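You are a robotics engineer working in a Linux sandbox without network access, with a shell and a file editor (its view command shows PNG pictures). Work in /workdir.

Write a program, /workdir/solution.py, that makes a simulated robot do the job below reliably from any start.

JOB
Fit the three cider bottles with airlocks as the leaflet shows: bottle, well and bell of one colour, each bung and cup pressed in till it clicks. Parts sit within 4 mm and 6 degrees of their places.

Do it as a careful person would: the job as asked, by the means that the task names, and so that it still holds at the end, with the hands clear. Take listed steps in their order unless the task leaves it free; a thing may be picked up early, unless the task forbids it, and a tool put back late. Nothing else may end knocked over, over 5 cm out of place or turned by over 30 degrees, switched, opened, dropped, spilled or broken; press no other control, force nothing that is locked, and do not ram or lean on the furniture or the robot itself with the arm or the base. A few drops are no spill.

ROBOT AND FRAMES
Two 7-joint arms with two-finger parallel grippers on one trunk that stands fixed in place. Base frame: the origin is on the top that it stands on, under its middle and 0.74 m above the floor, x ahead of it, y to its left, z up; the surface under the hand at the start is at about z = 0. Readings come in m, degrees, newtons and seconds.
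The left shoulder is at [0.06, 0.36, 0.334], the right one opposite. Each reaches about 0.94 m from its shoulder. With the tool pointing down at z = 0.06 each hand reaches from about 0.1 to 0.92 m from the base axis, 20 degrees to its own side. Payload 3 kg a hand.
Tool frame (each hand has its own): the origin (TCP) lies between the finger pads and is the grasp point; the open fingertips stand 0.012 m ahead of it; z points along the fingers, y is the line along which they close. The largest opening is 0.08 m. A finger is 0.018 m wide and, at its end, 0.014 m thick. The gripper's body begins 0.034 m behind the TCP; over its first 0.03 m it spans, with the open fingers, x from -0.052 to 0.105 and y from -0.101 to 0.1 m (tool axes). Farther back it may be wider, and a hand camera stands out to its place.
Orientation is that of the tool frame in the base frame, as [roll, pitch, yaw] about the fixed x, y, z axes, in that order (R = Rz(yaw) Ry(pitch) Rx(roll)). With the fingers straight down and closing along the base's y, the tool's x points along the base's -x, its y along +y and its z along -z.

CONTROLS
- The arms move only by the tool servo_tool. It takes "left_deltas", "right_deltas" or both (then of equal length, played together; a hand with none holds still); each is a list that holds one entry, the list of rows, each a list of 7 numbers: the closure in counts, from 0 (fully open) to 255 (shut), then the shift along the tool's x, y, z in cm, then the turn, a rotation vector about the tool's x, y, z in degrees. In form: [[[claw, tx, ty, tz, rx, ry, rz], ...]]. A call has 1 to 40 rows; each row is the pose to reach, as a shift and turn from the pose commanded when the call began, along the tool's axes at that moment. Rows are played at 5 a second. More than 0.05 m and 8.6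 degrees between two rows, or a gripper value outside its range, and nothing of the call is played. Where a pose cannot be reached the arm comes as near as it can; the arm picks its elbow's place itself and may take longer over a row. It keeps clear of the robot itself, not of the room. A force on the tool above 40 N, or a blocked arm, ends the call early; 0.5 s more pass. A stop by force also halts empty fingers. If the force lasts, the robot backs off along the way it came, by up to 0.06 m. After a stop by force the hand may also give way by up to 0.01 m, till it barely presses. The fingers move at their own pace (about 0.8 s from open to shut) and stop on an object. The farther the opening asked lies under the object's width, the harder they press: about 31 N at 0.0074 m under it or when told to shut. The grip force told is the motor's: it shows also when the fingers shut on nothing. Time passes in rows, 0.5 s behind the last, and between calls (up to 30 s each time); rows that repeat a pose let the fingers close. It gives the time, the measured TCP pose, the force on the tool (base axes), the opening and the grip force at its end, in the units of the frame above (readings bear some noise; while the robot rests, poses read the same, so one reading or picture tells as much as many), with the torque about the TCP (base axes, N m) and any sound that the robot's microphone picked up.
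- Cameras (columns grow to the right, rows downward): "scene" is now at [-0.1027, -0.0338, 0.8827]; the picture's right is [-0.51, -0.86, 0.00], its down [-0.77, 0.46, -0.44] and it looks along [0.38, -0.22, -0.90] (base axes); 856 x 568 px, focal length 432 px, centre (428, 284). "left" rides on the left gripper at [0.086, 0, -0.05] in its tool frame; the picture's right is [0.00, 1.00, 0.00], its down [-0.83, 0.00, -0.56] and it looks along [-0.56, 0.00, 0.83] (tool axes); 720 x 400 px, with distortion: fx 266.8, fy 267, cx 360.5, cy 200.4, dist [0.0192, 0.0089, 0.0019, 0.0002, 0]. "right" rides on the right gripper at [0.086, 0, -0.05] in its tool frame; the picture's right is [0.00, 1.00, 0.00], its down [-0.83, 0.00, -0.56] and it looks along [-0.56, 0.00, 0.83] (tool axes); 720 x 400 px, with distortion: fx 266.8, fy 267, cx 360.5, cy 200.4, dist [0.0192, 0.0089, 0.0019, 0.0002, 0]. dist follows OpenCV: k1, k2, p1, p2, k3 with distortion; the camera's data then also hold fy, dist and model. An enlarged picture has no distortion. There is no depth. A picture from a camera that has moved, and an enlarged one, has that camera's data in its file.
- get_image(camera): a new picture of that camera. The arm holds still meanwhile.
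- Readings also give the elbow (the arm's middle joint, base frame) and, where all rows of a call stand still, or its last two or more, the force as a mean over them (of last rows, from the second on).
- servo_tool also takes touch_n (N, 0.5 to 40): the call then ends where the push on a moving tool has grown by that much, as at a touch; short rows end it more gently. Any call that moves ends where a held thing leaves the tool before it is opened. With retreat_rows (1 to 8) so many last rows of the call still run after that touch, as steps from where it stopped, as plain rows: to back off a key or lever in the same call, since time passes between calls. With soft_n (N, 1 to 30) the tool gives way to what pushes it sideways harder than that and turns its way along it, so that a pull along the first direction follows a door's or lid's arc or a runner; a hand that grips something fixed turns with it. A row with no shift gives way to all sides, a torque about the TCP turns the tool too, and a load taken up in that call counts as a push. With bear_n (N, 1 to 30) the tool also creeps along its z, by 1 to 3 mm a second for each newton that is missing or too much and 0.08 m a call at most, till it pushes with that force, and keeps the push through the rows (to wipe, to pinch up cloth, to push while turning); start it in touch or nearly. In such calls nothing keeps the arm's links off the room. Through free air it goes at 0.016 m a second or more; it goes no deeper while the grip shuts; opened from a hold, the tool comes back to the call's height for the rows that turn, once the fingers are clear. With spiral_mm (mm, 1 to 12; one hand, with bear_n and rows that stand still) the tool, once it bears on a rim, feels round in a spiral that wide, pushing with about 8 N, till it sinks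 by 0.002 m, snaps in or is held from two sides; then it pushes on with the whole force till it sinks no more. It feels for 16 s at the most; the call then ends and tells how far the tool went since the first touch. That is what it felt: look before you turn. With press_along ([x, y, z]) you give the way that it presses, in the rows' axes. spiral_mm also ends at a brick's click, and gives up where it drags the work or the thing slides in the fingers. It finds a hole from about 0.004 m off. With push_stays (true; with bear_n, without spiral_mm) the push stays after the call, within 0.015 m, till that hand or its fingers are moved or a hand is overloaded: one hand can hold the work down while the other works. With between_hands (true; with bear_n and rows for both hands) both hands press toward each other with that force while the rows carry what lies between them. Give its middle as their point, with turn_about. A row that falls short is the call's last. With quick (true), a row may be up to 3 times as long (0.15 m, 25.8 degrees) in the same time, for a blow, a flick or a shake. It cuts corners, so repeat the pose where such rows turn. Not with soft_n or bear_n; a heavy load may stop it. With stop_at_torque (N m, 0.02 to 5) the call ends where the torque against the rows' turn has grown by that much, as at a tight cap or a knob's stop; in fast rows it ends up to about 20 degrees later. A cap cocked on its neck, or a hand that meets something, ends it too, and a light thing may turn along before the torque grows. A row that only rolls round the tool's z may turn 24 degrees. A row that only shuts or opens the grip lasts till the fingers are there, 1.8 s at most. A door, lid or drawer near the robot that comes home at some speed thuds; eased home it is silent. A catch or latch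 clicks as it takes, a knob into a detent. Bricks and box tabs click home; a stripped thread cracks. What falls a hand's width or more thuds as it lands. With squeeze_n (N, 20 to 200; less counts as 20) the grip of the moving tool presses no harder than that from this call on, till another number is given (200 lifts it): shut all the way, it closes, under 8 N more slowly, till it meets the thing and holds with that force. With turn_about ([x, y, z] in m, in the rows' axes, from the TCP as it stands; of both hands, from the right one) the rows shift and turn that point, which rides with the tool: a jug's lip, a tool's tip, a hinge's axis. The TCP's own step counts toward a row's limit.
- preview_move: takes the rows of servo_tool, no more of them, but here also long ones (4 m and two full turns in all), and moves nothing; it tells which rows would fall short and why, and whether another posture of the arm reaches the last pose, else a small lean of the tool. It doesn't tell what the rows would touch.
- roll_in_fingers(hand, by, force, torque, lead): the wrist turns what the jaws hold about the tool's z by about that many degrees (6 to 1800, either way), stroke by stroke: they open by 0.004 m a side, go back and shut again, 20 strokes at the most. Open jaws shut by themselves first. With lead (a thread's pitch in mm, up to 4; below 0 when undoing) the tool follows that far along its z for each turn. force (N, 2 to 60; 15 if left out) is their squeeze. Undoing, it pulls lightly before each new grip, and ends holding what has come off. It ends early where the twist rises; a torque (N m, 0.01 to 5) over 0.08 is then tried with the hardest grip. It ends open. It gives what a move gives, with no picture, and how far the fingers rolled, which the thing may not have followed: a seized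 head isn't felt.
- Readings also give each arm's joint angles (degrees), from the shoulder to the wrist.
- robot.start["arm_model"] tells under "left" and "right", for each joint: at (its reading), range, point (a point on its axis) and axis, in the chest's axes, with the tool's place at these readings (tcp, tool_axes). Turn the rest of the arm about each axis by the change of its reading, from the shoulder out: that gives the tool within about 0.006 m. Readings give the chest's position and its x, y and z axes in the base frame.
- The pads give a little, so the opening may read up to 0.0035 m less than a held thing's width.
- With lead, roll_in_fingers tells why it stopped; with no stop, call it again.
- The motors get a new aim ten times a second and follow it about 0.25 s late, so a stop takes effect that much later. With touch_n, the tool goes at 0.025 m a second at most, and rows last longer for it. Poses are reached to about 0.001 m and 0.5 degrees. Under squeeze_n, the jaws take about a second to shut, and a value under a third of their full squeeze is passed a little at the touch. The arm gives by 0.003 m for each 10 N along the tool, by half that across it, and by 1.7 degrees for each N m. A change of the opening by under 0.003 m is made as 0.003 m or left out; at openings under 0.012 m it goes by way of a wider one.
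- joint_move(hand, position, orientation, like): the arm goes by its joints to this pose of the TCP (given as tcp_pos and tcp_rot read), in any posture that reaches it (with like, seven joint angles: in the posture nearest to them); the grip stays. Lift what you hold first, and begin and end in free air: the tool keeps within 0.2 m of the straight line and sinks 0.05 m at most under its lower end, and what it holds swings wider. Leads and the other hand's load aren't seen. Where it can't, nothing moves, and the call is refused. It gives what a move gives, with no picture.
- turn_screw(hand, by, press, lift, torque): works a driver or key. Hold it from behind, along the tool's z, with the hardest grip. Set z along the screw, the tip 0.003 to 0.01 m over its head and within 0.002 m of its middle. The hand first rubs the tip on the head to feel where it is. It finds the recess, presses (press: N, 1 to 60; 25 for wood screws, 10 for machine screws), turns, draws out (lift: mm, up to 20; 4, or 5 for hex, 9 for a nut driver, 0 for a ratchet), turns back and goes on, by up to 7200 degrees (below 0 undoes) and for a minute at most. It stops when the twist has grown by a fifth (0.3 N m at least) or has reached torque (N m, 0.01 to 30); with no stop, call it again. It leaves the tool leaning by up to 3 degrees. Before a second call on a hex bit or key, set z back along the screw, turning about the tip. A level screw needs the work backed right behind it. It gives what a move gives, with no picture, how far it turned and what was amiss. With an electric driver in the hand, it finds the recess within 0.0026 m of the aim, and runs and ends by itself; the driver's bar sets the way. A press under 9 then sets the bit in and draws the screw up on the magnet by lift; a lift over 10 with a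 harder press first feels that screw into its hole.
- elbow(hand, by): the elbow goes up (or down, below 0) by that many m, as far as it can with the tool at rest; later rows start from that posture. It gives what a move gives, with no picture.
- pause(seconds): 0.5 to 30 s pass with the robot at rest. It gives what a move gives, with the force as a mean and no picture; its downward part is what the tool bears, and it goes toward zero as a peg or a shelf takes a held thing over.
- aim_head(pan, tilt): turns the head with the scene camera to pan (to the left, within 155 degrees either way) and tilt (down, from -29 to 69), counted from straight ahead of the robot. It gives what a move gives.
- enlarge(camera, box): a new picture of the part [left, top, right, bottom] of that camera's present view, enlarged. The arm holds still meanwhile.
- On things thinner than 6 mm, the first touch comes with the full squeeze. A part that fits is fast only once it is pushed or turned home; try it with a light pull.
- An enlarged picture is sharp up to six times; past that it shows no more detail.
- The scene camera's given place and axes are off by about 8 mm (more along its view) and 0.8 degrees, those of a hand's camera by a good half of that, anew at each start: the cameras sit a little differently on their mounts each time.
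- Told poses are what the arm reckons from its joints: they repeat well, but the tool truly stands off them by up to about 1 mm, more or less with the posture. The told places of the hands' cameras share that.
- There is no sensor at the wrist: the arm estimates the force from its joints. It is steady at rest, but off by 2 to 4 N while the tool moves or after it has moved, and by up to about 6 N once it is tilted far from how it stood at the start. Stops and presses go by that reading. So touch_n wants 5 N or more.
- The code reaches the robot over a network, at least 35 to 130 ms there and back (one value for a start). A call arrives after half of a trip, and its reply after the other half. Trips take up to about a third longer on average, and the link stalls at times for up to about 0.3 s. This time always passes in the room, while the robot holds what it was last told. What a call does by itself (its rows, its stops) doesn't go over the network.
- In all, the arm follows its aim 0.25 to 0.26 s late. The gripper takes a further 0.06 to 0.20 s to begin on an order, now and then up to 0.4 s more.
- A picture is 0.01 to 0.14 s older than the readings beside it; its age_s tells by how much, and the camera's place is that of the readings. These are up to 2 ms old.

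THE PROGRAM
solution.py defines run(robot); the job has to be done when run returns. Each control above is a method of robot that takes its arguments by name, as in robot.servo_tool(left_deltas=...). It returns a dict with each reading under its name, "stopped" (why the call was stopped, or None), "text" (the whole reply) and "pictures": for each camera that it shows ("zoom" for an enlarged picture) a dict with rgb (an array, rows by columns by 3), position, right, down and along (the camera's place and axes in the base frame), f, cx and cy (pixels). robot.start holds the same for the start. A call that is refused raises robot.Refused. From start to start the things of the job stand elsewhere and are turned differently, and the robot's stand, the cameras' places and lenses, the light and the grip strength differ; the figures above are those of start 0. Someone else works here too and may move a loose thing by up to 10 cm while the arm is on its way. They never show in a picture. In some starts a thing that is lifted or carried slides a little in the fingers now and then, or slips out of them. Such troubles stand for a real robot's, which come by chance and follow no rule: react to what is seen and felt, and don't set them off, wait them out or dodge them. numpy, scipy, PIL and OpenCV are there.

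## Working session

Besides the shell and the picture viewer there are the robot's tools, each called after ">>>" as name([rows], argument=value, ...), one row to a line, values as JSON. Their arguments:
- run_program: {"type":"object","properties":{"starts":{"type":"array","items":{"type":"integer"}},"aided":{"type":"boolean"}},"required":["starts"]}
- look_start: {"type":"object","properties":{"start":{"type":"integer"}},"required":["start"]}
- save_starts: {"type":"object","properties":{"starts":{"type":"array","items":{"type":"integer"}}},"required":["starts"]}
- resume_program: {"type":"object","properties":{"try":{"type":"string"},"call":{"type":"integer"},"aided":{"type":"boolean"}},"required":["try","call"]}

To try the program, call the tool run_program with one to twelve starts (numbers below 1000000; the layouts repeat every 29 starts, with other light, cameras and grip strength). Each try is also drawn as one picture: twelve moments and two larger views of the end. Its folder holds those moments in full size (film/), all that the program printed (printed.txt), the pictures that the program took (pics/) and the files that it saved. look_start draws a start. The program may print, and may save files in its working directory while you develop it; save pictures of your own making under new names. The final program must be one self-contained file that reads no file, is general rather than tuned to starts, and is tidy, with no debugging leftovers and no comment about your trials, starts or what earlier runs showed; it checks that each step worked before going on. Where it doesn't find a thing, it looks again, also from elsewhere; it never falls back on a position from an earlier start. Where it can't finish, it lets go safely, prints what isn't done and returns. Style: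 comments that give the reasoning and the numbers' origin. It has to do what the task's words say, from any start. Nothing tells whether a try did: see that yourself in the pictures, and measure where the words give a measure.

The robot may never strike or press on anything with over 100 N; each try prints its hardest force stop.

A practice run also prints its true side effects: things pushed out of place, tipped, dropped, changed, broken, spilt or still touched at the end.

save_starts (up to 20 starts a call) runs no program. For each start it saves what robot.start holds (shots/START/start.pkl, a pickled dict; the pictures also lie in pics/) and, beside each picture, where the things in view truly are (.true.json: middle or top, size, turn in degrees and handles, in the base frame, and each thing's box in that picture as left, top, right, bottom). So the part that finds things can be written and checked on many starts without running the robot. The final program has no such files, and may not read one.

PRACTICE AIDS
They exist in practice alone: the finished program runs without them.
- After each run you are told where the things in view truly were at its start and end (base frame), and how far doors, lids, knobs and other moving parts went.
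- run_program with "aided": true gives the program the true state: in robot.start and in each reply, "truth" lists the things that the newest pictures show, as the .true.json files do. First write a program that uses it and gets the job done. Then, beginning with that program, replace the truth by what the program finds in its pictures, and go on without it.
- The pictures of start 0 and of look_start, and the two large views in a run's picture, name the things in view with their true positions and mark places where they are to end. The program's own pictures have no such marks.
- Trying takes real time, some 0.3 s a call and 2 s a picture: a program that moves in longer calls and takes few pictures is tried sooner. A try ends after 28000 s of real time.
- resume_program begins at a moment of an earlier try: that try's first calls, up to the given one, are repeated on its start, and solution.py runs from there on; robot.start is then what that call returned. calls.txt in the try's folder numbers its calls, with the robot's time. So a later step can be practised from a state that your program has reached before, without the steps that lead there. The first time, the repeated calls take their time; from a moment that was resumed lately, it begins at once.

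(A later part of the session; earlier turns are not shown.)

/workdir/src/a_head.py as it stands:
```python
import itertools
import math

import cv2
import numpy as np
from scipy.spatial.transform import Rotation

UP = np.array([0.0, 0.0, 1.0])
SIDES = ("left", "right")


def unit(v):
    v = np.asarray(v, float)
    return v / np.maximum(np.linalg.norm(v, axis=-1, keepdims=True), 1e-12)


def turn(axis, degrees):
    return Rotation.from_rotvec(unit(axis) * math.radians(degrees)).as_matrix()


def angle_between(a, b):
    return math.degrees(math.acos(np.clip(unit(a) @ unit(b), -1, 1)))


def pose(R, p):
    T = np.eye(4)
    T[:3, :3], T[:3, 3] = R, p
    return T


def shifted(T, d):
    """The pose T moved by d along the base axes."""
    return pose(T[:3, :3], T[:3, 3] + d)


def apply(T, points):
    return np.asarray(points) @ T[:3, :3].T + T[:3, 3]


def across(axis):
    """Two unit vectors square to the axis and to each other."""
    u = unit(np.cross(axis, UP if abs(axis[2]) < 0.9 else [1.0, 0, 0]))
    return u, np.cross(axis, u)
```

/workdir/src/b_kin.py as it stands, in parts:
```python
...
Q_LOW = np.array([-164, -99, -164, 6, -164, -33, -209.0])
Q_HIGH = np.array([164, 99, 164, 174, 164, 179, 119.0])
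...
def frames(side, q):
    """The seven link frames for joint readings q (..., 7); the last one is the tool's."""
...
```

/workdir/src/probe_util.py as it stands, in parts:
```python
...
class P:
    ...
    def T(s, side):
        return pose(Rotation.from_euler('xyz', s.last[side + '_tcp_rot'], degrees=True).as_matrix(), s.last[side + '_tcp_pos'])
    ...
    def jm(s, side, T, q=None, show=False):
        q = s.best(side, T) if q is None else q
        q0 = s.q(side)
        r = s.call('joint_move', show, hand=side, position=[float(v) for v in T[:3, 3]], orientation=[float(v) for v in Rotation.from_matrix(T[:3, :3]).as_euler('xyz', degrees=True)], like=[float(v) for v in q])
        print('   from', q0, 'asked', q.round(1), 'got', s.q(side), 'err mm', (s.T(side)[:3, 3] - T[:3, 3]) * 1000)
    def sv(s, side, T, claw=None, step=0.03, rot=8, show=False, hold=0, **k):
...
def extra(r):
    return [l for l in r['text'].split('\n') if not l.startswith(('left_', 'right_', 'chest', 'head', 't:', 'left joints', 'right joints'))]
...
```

View /workdir/tmp/m.jpg

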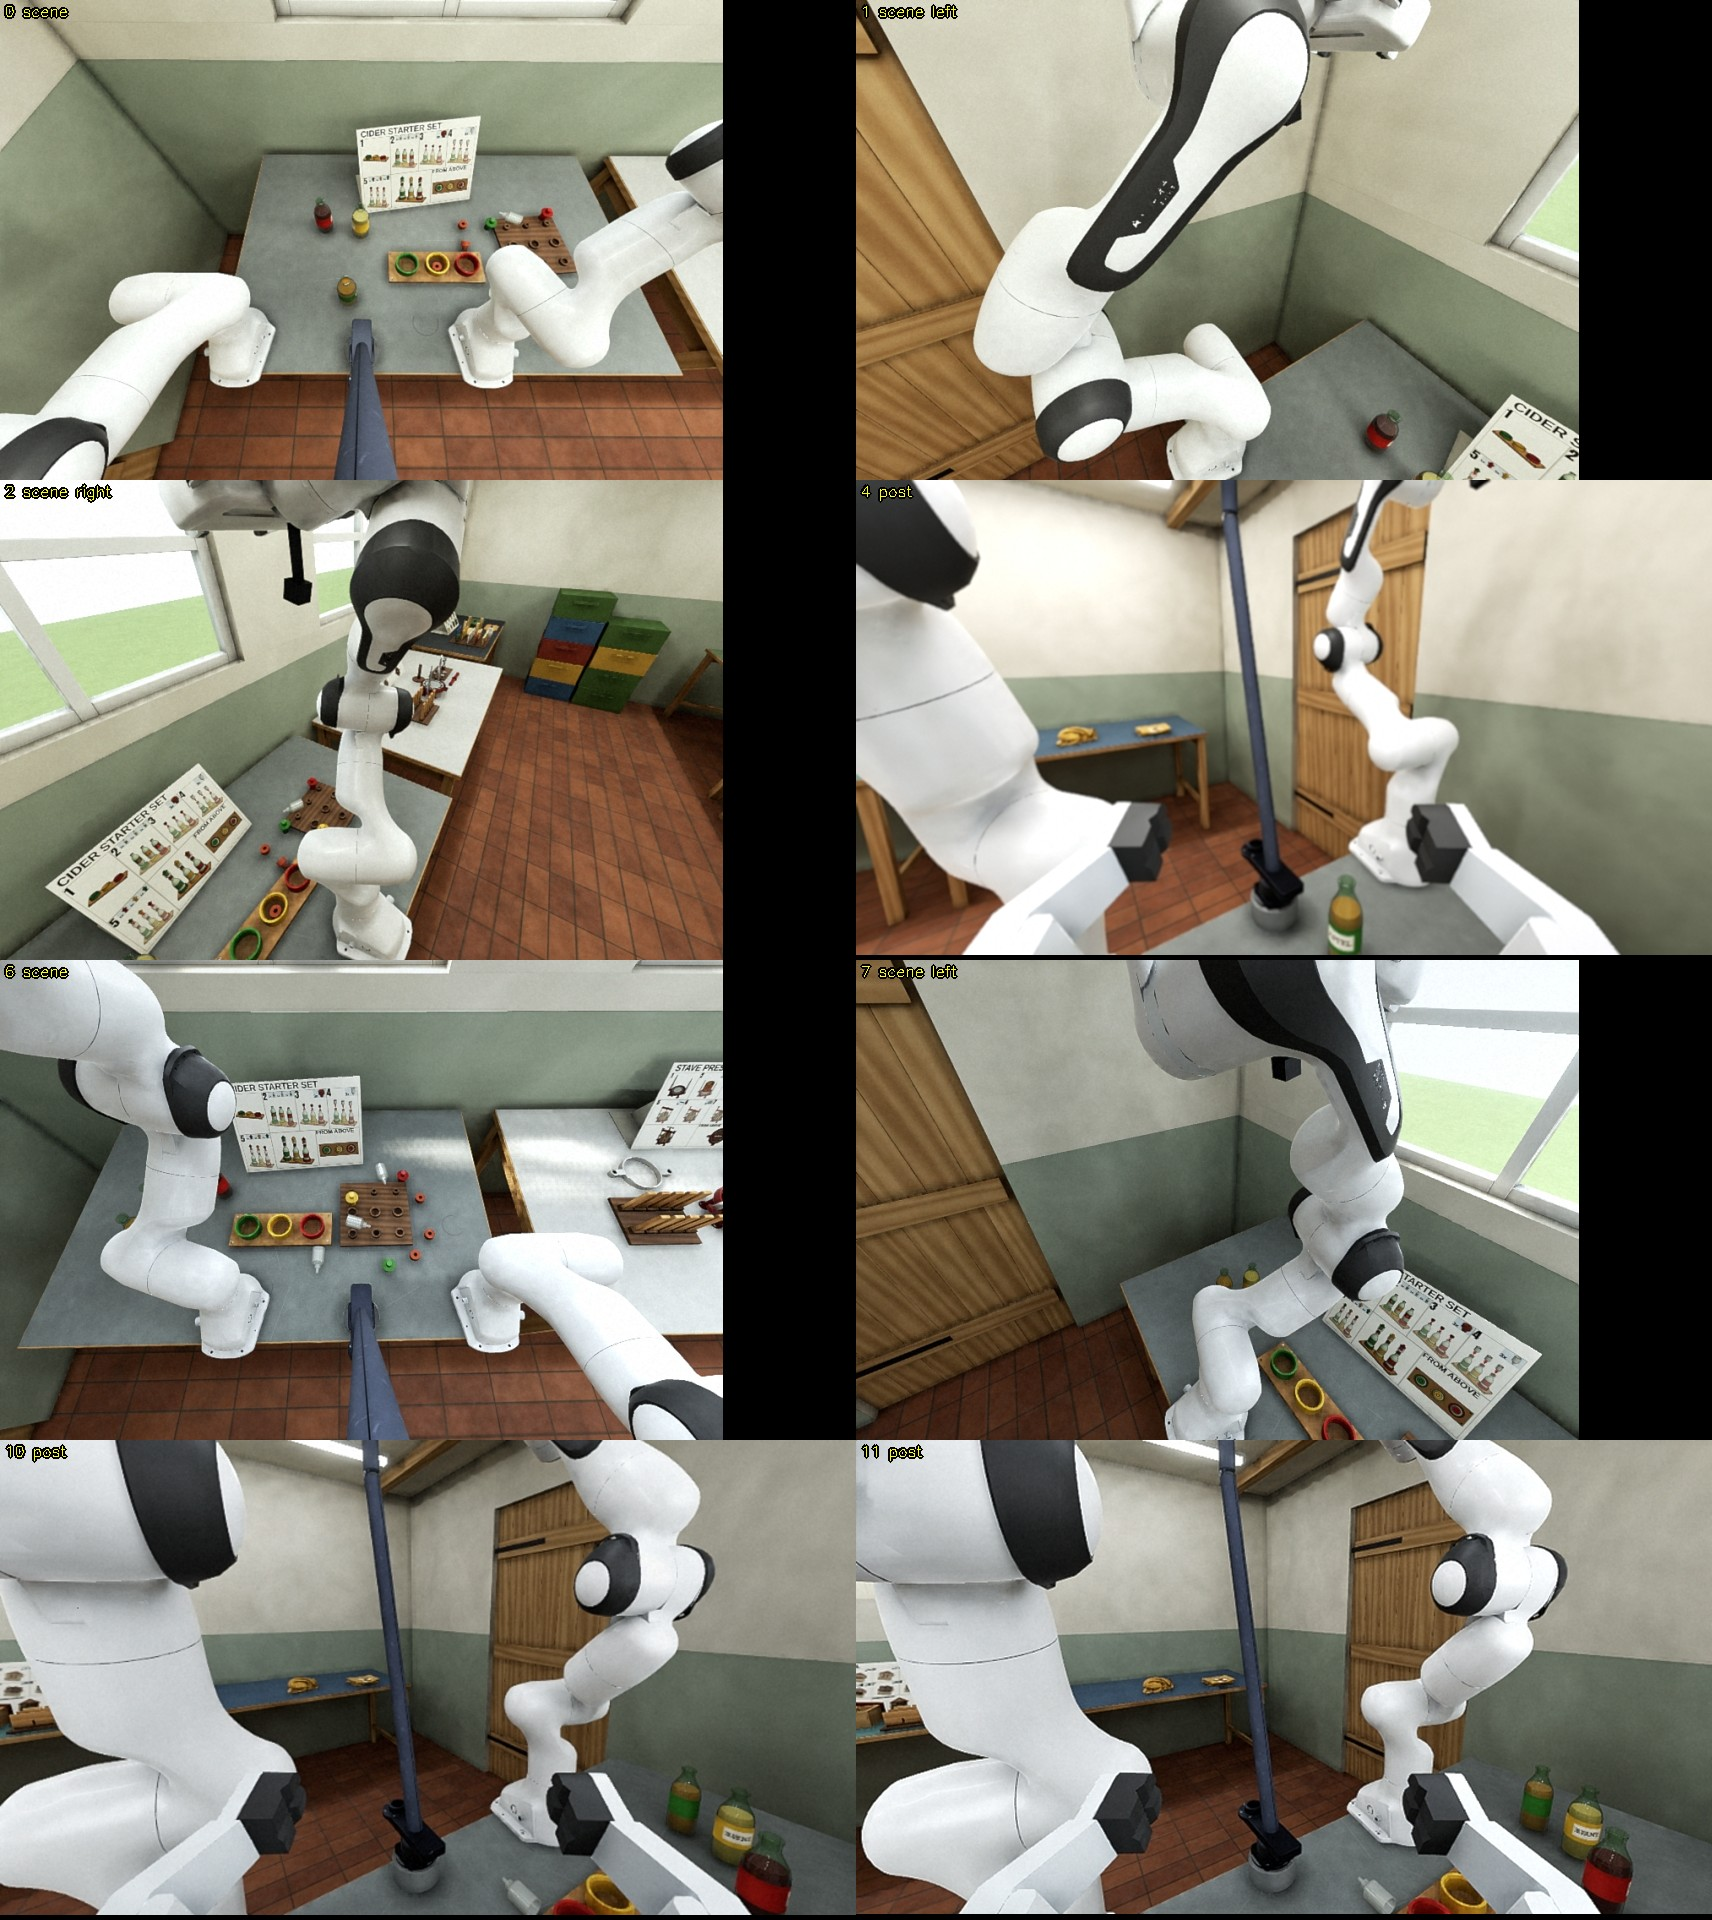

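```bash
cd /workdir && cat > tmp/t7.py <<'E'
exec(open('src/a_head.py').read()+open('src/b_kin.py').read()+open('src/probe_util.py').read())
A=pickle.load(open('runs/012_start5/shots.pkl','rb')); B=pickle.load(open('runs/012_start28/shots.pkl','rb'))
def ray(p,u,v): return p['along']+p['right']*(u-p['cx'])/p['f']+p['down']*(v-p['cy'])/p['f']
def on(p,u,v,k,z):
    d=ray(p,u,v); return p['position']+d*(z-p['position'][k])/d[k]
s=568/480
for n,u,v,z in (('corner floor',238,236,-0.74),('left wall floor',175,437,-0.74),('t1',263,155,0),('t2',576,155,0),('t3',682,374,0),('rack',437,267,0.016),('post foot',362,321,0.08),('base f',488,308,0),('base b',488,388,0),('base l',449,328,0)):
    print(n,on(A[0],u*s,v*s,2,z))
print('corner2',on(A[1],(1277-856)*s,343*s,2,-0.74))
for n,u,v,z in (('left wall floor',50,1420-960,-0.74),('t2',463,150,0),('t3',20,1346-960,0),('rack',280,268,0.016)):
    print(n,on(B[0],u*s,v*s,2,z))
k=720/856
for u,v in ((372,1470),(385,1600),(397,1720),(408,1830),(415,1885),(440,1847),(393,1880),(440,1880),(363,1470),(381,1470)): print('post',on(B[5],u*k,(v-1440)*k,1,0))
E
python3 tmp/t7.py
cat > src/p6.py <<'E'
def run(robot):
    p = P(robot); rng = np.random.default_rng(1); log = []
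    for side in SIDES:
        p.sv(side, shifted(p.T(side), [0, 0, 0.15]))
    q = np.array([0, -60, 0, 100, 0, 70, 0.0]); p.jm('left', frames('left', q)[6], q)
    for i in range(70):
        q0 = p.q('right'); size = (10, 25, 45, 70)[i % 4]
        for _ in range(20000):
            q = q0 + rng.uniform(-size, size, 7) + 0.25 * (np.array([0, -10, 0, 110, 0, 80, -40]) - q0) * size / 70
            if (np.minimum(q - Q_LOW, Q_HIGH - q) < 8).any(): continue
            F = frames('right', q0 + np.linspace(0, 1, 12)[:, None] * (q - q0))[:, 2:, :3, 3]
            if F[1:, :, 2].min() > 0.38 and F[-1, :, 0].max() < 0.65 and F[-1, -1, 0] > 0.25 and F[-1, :, 1].max() < -0.05 and frames('right', q)[6, 2, 2] < 0.2: break
        t0 = p.last['t']
        try:
            p.jm('right', frames('right', q)[6], q); log.append((q0, q, p.q('right'), p.last['t'] - t0, extra(p.last)))
        except robot.Refused as e: log.append((q0, q, None, 0, str(e)))
        pickle.dump(log, open('log.pkl', 'wb'))
E
cat src/a_head.py src/b_kin.py src/probe_util.py src/p6.py > solution.py
```

```text
corner floor [ 0.8032  0.8281 -0.74  ]
left wall floor [-0.3034  0.9011 -0.74  ]
t1 [0.796  0.4263 0.    ]
t2 [ 0.7948 -0.9282  0.    ]
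t3 [-0.0588 -0.9228  0.    ]
rack [ 0.2671 -0.2549  0.016 ]
post foot [ 0.0752 -0.001   0.08  ]
base f [ 0.1321 -0.4048  0.    ]
base b [-0.0938 -0.3562  0.    ]
base l [ 0.0702 -0.2706  0.    ]
corner2 [ 0.8145  0.8725 -0.74  ]
left wall floor [-0.3486  1.402  -0.74  ]
t2 [ 0.7962 -0.4154  0.    ]
t3 [-0.069   0.9258  0.    ]
rack [0.2688 0.2615 0.016 ]
post [-0.1501  0.      0.8265]
post [-0.108   0.      0.5742]
post [-0.0671  0.      0.3293]
post [-0.0278  0.      0.0939]
post [-0.0012  0.     -0.0228]
post [0.0882 0.     0.1314]
post [-0.1054  0.     -0.0931]
post [0.089  0.     0.0616]
post [-0.1942  0.      0.8409]
post [-0.1102  0.      0.8135]
```

>>> run_program(starts=[28], aided=true)

```text
start 28: the program ran to its end; ended at 128 s after 73 calls; force stops 0; side effects: none; picture: runs/013_start28/film.png
truly, at the start (base frame, m): green cider bottle middle [0.245, 0.643, 0.084], turned -138.0 degrees; green airlock bell middle [0.141, -0.084, 0.028], turned -100.0 degrees; yellow cider bottle middle [0.342, 0.613, 0.084], turned 33.0 degrees; yellow airlock bell middle [0.361, 0.024, 0.043], turned -113.0 degrees; red cider bottle middle [0.412, 0.464, 0.084], turned 130.0 degrees; red airlock bell middle [0.453, -0.152, 0.028], turned 33.0 degrees; rubber bung middle [0.173, -0.167, 0.016], turned 59.0 degrees; airlock cup middle [0.164, 0.128, 0.019], turned 178.0 degrees; rubber bung middle [0.37, -0.205, 0.016], turned 21.0 degrees; airlock cup middle [0.278, 0.002, 0.034], turned -18.0 degrees; rubber bung middle [0.24, -0.22, 0.016], turned 52.0 degrees; airlock cup middle [0.469, -0.085, 0.019], turned -79.0 degrees; leaflet middle [0.607, 0.199, 0.133], turned -86.0 degrees; airlock board middle [0.325, -0.051, 0.016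], turned -89.0 degrees
truly, at the end (base frame, m): green cider bottle middle [0.245, 0.643, 0.084], turned -138.0 degrees; green airlock bell middle [0.141, -0.084, 0.028], turned -100.0 degrees; yellow cider bottle middle [0.342, 0.613, 0.084], turned 33.0 degrees; yellow airlock bell middle [0.361, 0.024, 0.043], turned -113.0 degrees; red cider bottle middle [0.412, 0.464, 0.084], turned 130.0 degrees; red airlock bell middle [0.453, -0.152, 0.028], turned 33.0 degrees; rubber bung middle [0.173, -0.167, 0.016], turned 59.0 degrees; airlock cup middle [0.164, 0.128, 0.019], turned 178.0 degrees; rubber bung middle [0.37, -0.205, 0.016], turned 21.0 degrees; airlock cup middle [0.278, 0.002, 0.034], turned -18.0 degrees; rubber bung middle [0.24, -0.22, 0.016], turned 52.0 degrees; airlock cup middle [0.469, -0.085, 0.019], turned -79.0 degrees
l 1.8 t 109.8 stopped None []
   from [-30.4  30.1 -26.9  38.8  -5.5  62.8 -22.9] asked [ 33.2 -45.2 -46.1  77.2 -27.6  80.7 -46.1] got [ 31.7 -44.2 -46.5  77.4 -25.8  80.1 -46.9] err mm [ 1.0635  0.3223 -0.4033]
> joint_move real 0.9 t 110.7 stopped None []
   from [ 31.7 -44.2 -46.5  77.4 -25.8  80.1 -46.9] asked [ 38.2 -49.8 -54.5  70.6 -24.4  81.9 -40. ] got [ 37.9 -49.7 -54.7  70.7 -23.8  81.6 -40. ] err mm [ 0.5338 -0.0216 -0.1832]
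> joint_move real 1.0 t 112.0 stopped None []
   from [ 37.9 -49.7 -54.7  70.7 -23.8  81.6 -40. ] asked [ 57.2 -51.1 -33.6  69.5 -28.1  63.1 -21.6] got [ 56.3 -50.4 -34.   69.5 -27.2  62.7 -21.9] err mm [1.0039 1.0144 0.3385]
> joint_move real 2.0 t 115.0 stopped None []
   from [ 56.3 -50.4 -34.   69.5 -27.2  62.7 -21.9] asked [ 32.5 -30.7 -27.  120.7 -44.8  70.1   1.3] got [ 30.1 -30.3 -25.4 121.  -43.8  69.2   0.6] err mm [-0.5861 -0.0129  0.8014]
> joint_move real 1.8 t 117.5 stopped None []
   from [ 30.1 -30.3 -25.4 121.  -43.8  69.2   0.6] asked [ 32.7 -31.5 -87.8 120.9 -85.2   2.6  31.9] got [ 32.5 -31.  -87.8 121.3 -82.8   2.2  29.7] err mm [-0.1124 -0.0362  0.3652]
> joint_move real 0.8 t 118.5 stopped None []
   from [ 32.5 -31.  -87.8 121.3 -82.8   2.2  29.7] asked [ 39.6 -38.8 -81.5 112.  -78.2   7.5  28.9] got [ 39.  -37.  -81.8 112.3 -75.8   6.2  27.8] err mm [ 0.0006 -0.1537  0.1781]
> joint_move real 0.7 t 119.9 stopped None []
   from [ 39.  -37.  -81.8 112.3 -75.8   6.2  27.8] asked [ 50.9 -55.4 -81.1 109.2 -64.2  33.2  11.8] got [ 50.5 -53.5 -82.  109.5 -61.8  31.5  10.9] err mm [ 0.2514 -0.3355 -0.1604]
> joint_move real 1.1 t 121.8 stopped None []
   from [ 50.5 -53.5 -82.  109.5 -61.8  31.5  10.9] asked [ 59.1 -52.8 -92.8  65.9 -42.7  14.5 -41.8] got [ 59.  -53.2 -92.2  65.8 -42.3  15.  -42.9] err mm [-1.1802 -0.269  -0.0332]
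> joint_move real 1.6 t 125.0 stopped None []
   from [ 59.  -53.2 -92.2  65.8 -42.3  15.  -42.9] asked [ -3.2 -30.2  -8.6 134.2  17.2   0.7  22.2] got [ -2.3 -30.3  -9.4 134.2  16.4   0.4  22.6] err mm [ 0.4208 -0.1118 -0.1215]
> joint_move real 0.8 t 126.1 stopped None []
   from [ -2.3 -30.3  -9.4 134.2  16.4   0.4  22.6] asked [ -8.2 -31.5 -16.8 134.6  20.3   7.   10.5] got [ -8.2 -31.5 -16.8 134.4  20.9   7.4  10. ] err mm [ 0.1451 -0.1571  0.6462]
> joint_move real 0.8 t 127.6 stopped None []
   from [ -8.2 -31.5 -16.8 134.4  20.9   7.4  10. ] asked [ 16.7 -39.1  -3.2 153.6  33.   15.    7.5] got [ 16.6 -39.1  -3.1 153.7  32.1  14.8   8.6] err mm [-0.3159  0.4266  0.4539]
```

```bash
cd /workdir; cat > tmp/t8.py <<'E'
exec(open('src/a_head.py').read()+open('src/b_kin.py').read()+open('src/probe_util.py').read())
np.set_printoptions(precision=0)
L=pickle.load(open('runs/013_start28/log.pkl','rb'))
def dev(q0,q):
    X=frames('right',q0+np.linspace(0,1,30)[:,None]*(q-q0))[:,6,:3,3]; a,b=X[0],X[-1]; t=np.clip((X-a)@(b-a)/((b-a)@(b-a)),0,1)
    return np.linalg.norm(X-a-t[:,None]*(b-a),axis=1).max(), min(a[2],b[2])-X[:,2].min()
e=[]
for q0,q,g,dt,ex in L:
    d=dev(q0,q); err=np.abs(g-q).max() if g is not None else -1; e.append(round(float(err),1))
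    if err>4 or err<0 or d[0]>0.1 or d[1]>0.03: print(q0,q,g,'dq %.0f dt %.1f dev %.3f sink %.3f err %.1f'%(np.abs(q-q0).max(),dt,*d,err),ex, frames('right',q)[6,:3,3]*100)
print(e); print([(int(np.abs(q-q0).max()),round(dt,1)) for q0,q,g,dt,ex in L[:16]], L[0][4])
print(dev(np.array([-24.5,-34.9,0.2,133.9,0.1,81.1,-24.4]),np.array([0,-60,0,100,0,70,0])),frames('right',[0,-60,0,100,0,70,0])[6,:3,3]*100)
E
python3 tmp/t8.py
```

```text
[ -5.  29. -42.  80.  33.  76.  49.] [-48.  43. -22.  40.  88.  29.  28.] None dq 55 dt 0.0 dev 0.089 sink 0.000 err -1.0 it found no way there; nothing moved [  54. -108.   68.]
[-11.  32. -46.  73.  24.  71.  39.] [ 12.   5. -61.  69.   2.  77.  20.] [  8.   4. -57.  70.   0.  76.  20.] dq 28 dt 1.6 dev 0.032 sink 0.000 err 4.6 [] [ 48. -81.  71.]
[ -0.  17. -77.  66. -44.  40. -15.] [ -12.    5.   -4.   51. -100.   96.  -82.] [ -6.   5. -11.  52. -99.  95. -82.] dq 73 dt 3.5 dev 0.078 sink 0.008 err 7.1 [] [ 41. -67.  99.]
[ -6.   5. -11.  52. -99.  95. -82.] [  2.   3. -19.  62. -93.  87. -88.] [ -6.   3. -10.  62. -94.  87. -88.] dq 11 dt 1.2 dev 0.003 sink 0.000 err 8.5 [] [ 48. -69.  94.]
[-13. -21. -31.  98. -60.  62. -24.] [ 27.  -5. -57.  95. -56.  77. -37.] [ 23.  -4. -53.  95. -55.  76. -37.] dq 40 dt 2.5 dev 0.024 sink 0.000 err 4.3 [] [ 49. -79.  60.]
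[ 23.  -4. -53.  95. -55.  76. -37.] [ 42. -47. -60. 105. -52.  24.  27.] [ 28. -34. -56. 108. -18.  16.   6.] dq 65 dt 3.0 dev 0.023 sink 0.000 err 34.0 [] [ 50. -77.  75.]
[ 29. -12. -56. 125. -20.  30. -14.] [  2.  -4.  18.  51. -62.  73. -36.] [ 13.  -4.   9.  50. -63.  74. -36.] dq 74 dt 2.8 dev 0.108 sink 0.000 err 10.5 [] [ 53. -34. 102.]
[ 13.  -4.   9.  50. -63.  74. -36.] [ 17.   2.   4.  55. -55.  82. -28.] [ 13.   2.   9.  55. -56.  82. -28.] dq 8 dt 1.0 dev 0.005 sink 0.000 err 4.6 [] [ 61. -32.  89.]
[ 12.  17. -23.  72.  -0. 117.  -7.] [ 50.  10. -56.  24.  57. 144. -60.] [ 47.   9. -47.  26.  50. 142. -60.] dq 57 dt 2.0 dev 0.077 sink 0.000 err 8.6 [] [ 35. -15.  83.]
[  2. -29. -42.  88.  78. 109. -74.] [ 26. -49. -53. 132.  53.  85. -48.] [ 18. -41. -50. 131.  59.  92. -52.] dq 45 dt 2.0 dev 0.042 sink 0.000 err 7.6 [] [ 42. -45.  59.]
[ 85.  -8. -87. 110.  23. 153. -48.] [  87.    6. -118.  111.   40.  164.  -28.] [  83.    6. -113.  111.   39.  165.  -30.] dq 31 dt 1.5 dev 0.008 sink 0.000 err 4.5 [] [ 34. -40.  55.]
[  83.    6. -113.  111.   39.  165.  -30.] [ 37.  53. -98.  61. -39. 163. -70.] None dq 78 dt 0.0 dev 0.047 sink 0.000 err -1.0 it found no way there; nothing moved [ 41. -43.  67.]
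[102.  10. -93. 126.  27. 156. -67.] [  15.   20. -105.   82.   81.  154.  -68.] [  18.   16. -104.   82.   78.  151.  -67.] dq 87 dt 3.1 dev 0.100 sink 0.000 err 3.4 [] [ 36. -63.  69.]
[ -57.   21.   13.   44.   49.  168. -107.] [ -14.    9.  -32.   33.   30.  112. -128.] [ -19.   10.  -27.   32.   30.  112. -128.] dq 57 dt 2.0 dev 0.058 sink 0.000 err 5.3 [] [ 50. -59.  84.]
[ -19.   10.  -27.   32.   30.  112. -128.] [ -60.    4.    2.   63.   55.   81. -176.] None dq 48 dt 0.0 dev 0.014 sink 0.000 err -1.0 it found no way there; nothing moved [ 50. -77.  81.]
[ -24.   12.  -36.   85.   -3.  102. -115.] [  3.  15.  10.  23. -44. 110. -85.] [  6.  13.   2.  28. -39. 108. -85.] dq 62 dt 2.4 dev 0.115 sink 0.000 err 7.7 [] [ 56. -43.  87.]
[ 10.   4.   4.  28. -38. 104. -78.] [  7.  14.  20.  23. -21.  98. -52.] [ 12.  14.  11.  24. -17.  97. -53.] dq 26 dt 1.3 dev 0.007 sink 0.000 err 9.1 [] [ 58. -24.  90.]
[ 12.  14.  11.  24. -17.  97. -53.] [-29.  31. -31.  39.  -3.  63. -23.] [-30.  30. -27.  39.  -6.  63. -23.] dq 42 dt 1.9 dev 0.118 sink 0.000 err 3.7 [] [ 57. -92.  74.]
[-30.  30. -27.  39.  -6.  63. -23.] [ 33. -45. -46.  77. -28.  81. -46.] [ 32. -44. -46.  77. -26.  80. -47.] dq 75 dt 2.9 dev 0.141 sink 0.000 err 1.8 [] [ 33. -77.  82.]
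[ 59. -53. -92.  66. -42.  15. -43.] [ -3. -30.  -9. 134.  17.   1.  22.] [ -2. -30.  -9. 134.  16.   0.  23.] dq 84 dt 3.2 dev 0.209 sink 0.000 err 0.9 [] [ 57. -51.  66.]
[0.2, 0.9, 2.3, -1.0, 1.4, 4.6, 1.9, 7.1, 8.5, 1.0, 0.7, 0.3, 0.7, 1.1, 4.3, 34.0, 1.7, 2.3, 0.3, 1.2, 1.5, 0.7, 0.8, 10.5, 4.6, 1.8, 0.8, 8.6, 2.6, 3.6, 3.4, 1.8, 0.8, 1.8, 7.6, 1.7, 2.7, 1.7, 4.5, -1.0, 3.2, 2.0, 0.4, 3.4, 3.2, 3.7, 0.7, 1.0, 0.3, 0.9, 5.3, -1.0, 3.2, 1.0, 1.4, 7.7, 4.0, 9.1, 3.7, 1.8, 0.6, 0.9, 2.4, 2.4, 2.4, 2.4, 1.1, 0.9, 0.6, 1.1]
[(9, 1.8), (27, 2.2), (46, 1.9), (54, 0), (10, 1.0), (27, 1.6), (43, 1.8), (73, 3.5), (10, 1.2), (22, 1.3), (42, 2.0), (51, 1.9), (9, 1.2), (22, 2.1), (40, 2.5), (64, 3.0)] []
(np.float64(0.08187235263824716), np.float64(0.0)) [ 24. -36.  92.]
```

```bash
cd /workdir; ls; ls src tmp runs; cat src/a_head.py src/b_kin.py src/probe_util.py
```

```text
pics
runs
shots
solution.py
src
start0
tmp
runs:
002_start1
004_start1
005_start1
006_start1
007_start1
008_start1
009_start1
010_start1
011_start1
012_start28
012_start5
013_start28

src:
a_head.py
b_kin.py
p1.py
p2.py
p3.py
p4.py
p5.py
p6.py
probe_util.py

tmp:
m.jpg
mont.py
show.py
t1.py
t2.py
t3.py
t4.py
t5.py
t6.py
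t7.py
t8.py
import itertools
import math

import cv2
import numpy as np
from scipy.spatial.transform import Rotation

UP = np.array([0.0, 0.0, 1.0])
SIDES = ("left", "right")


def unit(v):
    v = np.asarray(v, float)
    return v / np.maximum(np.linalg.norm(v, axis=-1, keepdims=True), 1e-12)


def turn(axis, degrees):
    return Rotation.from_rotvec(unit(axis) * math.radians(degrees)).as_matrix()


def angle_between(a, b):
    return math.degrees(math.acos(np.clip(unit(a) @ unit(b), -1, 1)))


def pose(R, p):
    T = np.eye(4)
    T[:3, :3], T[:3, 3] = R, p
    return T


def shifted(T, d):
    """The pose T moved by d along the base axes."""
    return pose(T[:3, :3], T[:3, 3] + d)


def apply(T, points):
    return np.asarray(points) @ T[:3, :3].T + T[:3, 3]


def across(axis):
    """Two unit vectors square to the axis and to each other."""
    u = unit(np.cross(axis, UP if abs(axis[2]) < 0.9 else [1.0, 0, 0]))
    return u, np.cross(axis, u)


# ---------------------------------------------------------------- kinematics
# Link table (modified Denavit-Hartenberg: a, d, twist) as read off robot.start["arm_model"].
LINKS = [(0, 0.334, 0), (0, 0, -90), (0, 0.316, 90), (0.0825, 0, 90),
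         (-0.0825, 0.384, -90), (0, 0, 90), (0.088, 0.207, 90)]
BASE = {"left": np.array([0.06, 0.36, 0.0]), "right": np.array([0.06, -0.36, 0.0])}
# Table angle = sign * reading + offset; the left arm counts its rolling joints the other way round.
SIGN = {"left": np.array([-1, 1, -1, -1, -1, -1, -1]), "right": np.array([1, 1, 1, -1, 1, -1, 1])}
OFFSET = np.array([0, 0, 0, 0, 0, 180, 180])
Q_LOW = np.array([-164, -99, -164, 6, -164, -33, -209.0])
Q_HIGH = np.array([164, 99, 164, 174, 164, 179, 119.0])


def link(i, theta):
    a, d, twist = LINKS[i]
    ca, sa = round(math.cos(math.radians(twist))), round(math.sin(math.radians(twist)))
    c, s = np.cos(theta), np.sin(theta)
    T = np.zeros(np.shape(theta) + (4, 4))
    T[..., 0, 0], T[..., 0, 1], T[..., 0, 3] = c, -s, a
    T[..., 1, 0], T[..., 1, 1], T[..., 1, 2], T[..., 1, 3] = s * ca, c * ca, -sa, -sa * d
    T[..., 2, 0], T[..., 2, 1], T[..., 2, 2], T[..., 2, 3] = s * sa, c * sa, ca, ca * d
    T[..., 3, 3] = 1
    return T


def frames(side, q):
    """The seven link frames for joint readings q (..., 7); the last one is the tool's."""
    theta = np.radians(SIGN[side] * np.asarray(q, float) + OFFSET)
    T, out = pose(np.eye(3), BASE[side]), []
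    for i in range(7):
        T = T @ link(i, theta[..., i])
        out.append(T)
    return np.stack(out, -3)


def postures(side, T, last):
    """Closed-form inverse kinematics: for tool poses T (..., 4, 4) and readings of the last joint
    (...), the four postures (..., 4, 7), NaN where there is none within the joints' ranges."""
    t7 = np.radians(SIGN[side][6] * last + OFFSET[6])
    T6 = T @ np.linalg.inv(link(6, t7))
    R6 = T6[..., :3, :3]
    v = np.einsum("...ji,...j->...i", R6, BASE[side] + [0, 0, LINKS[0][1]] - T6[..., :3, 3])
    d3, a, d5 = LINKS[2][1], LINKS[3][0], LINKS[4][1]
    upper, fore = math.hypot(d3, a), math.hypot(d5, a)
    out = []
    with np.errstate(invalid="ignore"):
        # The distance from shoulder to wrist fixes the elbow, ...
        inner = np.arccos((upper ** 2 + fore ** 2 - (v ** 2).sum(-1)) / (2 * upper * fore))
        t4 = inner + math.atan2(d3, a) + math.atan2(d5, a) - 2 * np.pi
        wx = a - a * np.cos(t4) - d3 * np.sin(t4)
        wy = -d5 + a * np.sin(t4) - d3 * np.cos(t4)
        # ... the shoulder's bearing from the wrist fixes joints 5 and 6, and the rest turns the shoulder.
        s5 = np.arcsin(v[..., 2] / wx)
        for t5 in (s5, np.pi - s5):
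            t6 = np.arctan2(wy, wx * np.cos(t5)) - np.arctan2(v[..., 1], v[..., 0])
            R = R6 @ np.swapaxes((link(3, t4) @ link(4, t5) @ link(5, t6))[..., :3, :3], -1, -2)
            for k in (1, -1):
                t1 = np.arctan2(k * R[..., 1, 2], k * R[..., 0, 2])
                t2 = k * np.arccos(np.clip(R[..., 2, 2], -1, 1))
                t3 = np.arctan2(k * R[..., 2, 1], -k * R[..., 2, 0])
                out.append(np.stack(np.broadcast_arrays(t1, t2, t3, t4, t5, t6, t7), -1))
        q = (np.degrees(np.stack(out, -2)) - OFFSET) * SIGN[side]
        q = (q - Q_LOW) % 360 + Q_LOW
        q[~(q <= Q_HIGH).all(-1)] = np.nan
    return q


import time, pickle
np.set_printoptions(precision=4, suppress=True, linewidth=170)
def tool_R(z, x):
    z = unit(z); x = unit(np.asarray(x, float) - z * (np.asarray(x, float) @ z))
    return np.stack([x, np.cross(z, x), z], 1)
class P:
    def __init__(s, robot):
        s.r = robot; s.last = dict(robot.start); s.claw = {'left': 0, 'right': 0}; s.shots = []
    def call(s, name, show=False, **k):
        t = time.time(); r = getattr(s.r, name)(**k)
        s.last.update(r)
        print('>', name, 'real %.1f' % (time.time() - t), 't', r.get('t'), 'stopped', r.get('stopped'), list(r.get('pictures', {})))
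        if show: print(r['text'])
        return r
    def T(s, side):
        return pose(Rotation.from_euler('xyz', s.last[side + '_tcp_rot'], degrees=True).as_matrix(), s.last[side + '_tcp_pos'])
    def q(s, side): return np.array(s.last[side + '_joint angles'])
    def best(s, side, T, near=None):
        Q = postures(side, T, np.arange(-205, 116, 1.0)).reshape(-1, 7); Q = Q[~np.isnan(Q).any(1)]
        near = s.q(side) if near is None else near
        m = np.minimum(Q - Q_LOW, Q_HIGH - Q).min(1)
        return Q[np.argmin(np.linalg.norm(Q - near, axis=1) + 8 * np.maximum(0, 20 - m))]
    def jm(s, side, T, q=None, show=False):
        q = s.best(side, T) if q is None else q
        q0 = s.q(side)
        r = s.call('joint_move', show, hand=side, position=[float(v) for v in T[:3, 3]], orientation=[float(v) for v in Rotation.from_matrix(T[:3, :3]).as_euler('xyz', degrees=True)], like=[float(v) for v in q])
        print('   from', q0, 'asked', q.round(1), 'got', s.q(side), 'err mm', (s.T(side)[:3, 3] - T[:3, 3]) * 1000)
    def sv(s, side, T, claw=None, step=0.03, rot=8, show=False, hold=0, **k):
        if claw is not None: s.claw[side] = claw
        D = np.linalg.inv(s.T(side)) @ T
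        v = np.degrees(Rotation.from_matrix(D[:3, :3]).as_rotvec())
        n = max(1, int(np.ceil(max(np.linalg.norm(D[:3, 3]) / step, np.linalg.norm(v) / rot))))
        rows = [[s.claw[side]] + [float(x) for x in np.r_[D[:3, 3] * 100, v] * (i + 1) / n] for i in range(n)]
        rows += [rows[-1]] * hold
        r = s.call('servo_tool', show, **{side + '_deltas': [rows]}, **k)
        print('   q', s.q(side), 'p', s.T(side)[:3, 3], 'err mm', (s.T(side)[:3, 3] - T[:3, 3]) * 1000, 'F', s.last[side + '_contact_force'], 'w', s.last[side + '_gripper_width'], s.last[side + '_grip_force'])
        return r
    def pic(s, cam, box=None, tag=''):
        r = s.call('get_image', camera=cam) if box is None else s.call('enlarge', camera=cam, box=[float(b) for b in box])
        p = dict(list(r['pictures'].values())[0]); p['cam'] = cam; p['tag'] = tag; p['truth'] = r.get('truth')
        p['T'] = {k: s.T(k) for k in SIDES}; p['w'] = {k: s.last[k + '_gripper_width'] for k in SIDES}
        s.shots.append(p); pickle.dump(s.shots, open('shots.pkl', 'wb'))
        return p
def proj(p, X):
    d = np.asarray(X) - p['position']; z = d @ p['along']
    return np.stack([p['cx'] + p['f'] * (d @ p['right']) / z, p['cy'] + p['f'] * (d @ p['down']) / z], -1)
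def cam_pose(at, along, down):
    along = unit(along); down = unit(np.asarray(down, float) - along * (np.asarray(down, float) @ along))
    Rc = np.stack([np.cross(down, along), down, along], 1)
    Rt = np.stack([[0, 1, 0], unit([-0.828, 0, -0.561]), unit([-0.561, 0, 0.828])], 1)
    R = Rc @ Rt.T
    return pose(R, np.asarray(at) - R @ [0.086, 0, -0.05])
def down(p, yaw=0):
    return pose(turn(UP, yaw) @ np.diag([-1.0, 1, -1]), p)
def extra(r):
    return [l for l in r['text'].split('\n') if not l.startswith(('left_', 'right_', 'chest', 'head', 't:', 'left joints', 'right joints'))]
def truth(p, name, near):
    T = p.call('get_image', camera='scene')['truth']
    c = [t for t in T if name in t['name']]
    t = min(c, key=lambda t: np.linalg.norm(np.array(t['centre']) - near)); print('   truth', t['name'], t['centre'], t['tilt'])
    return np.array(t['centre'])
```

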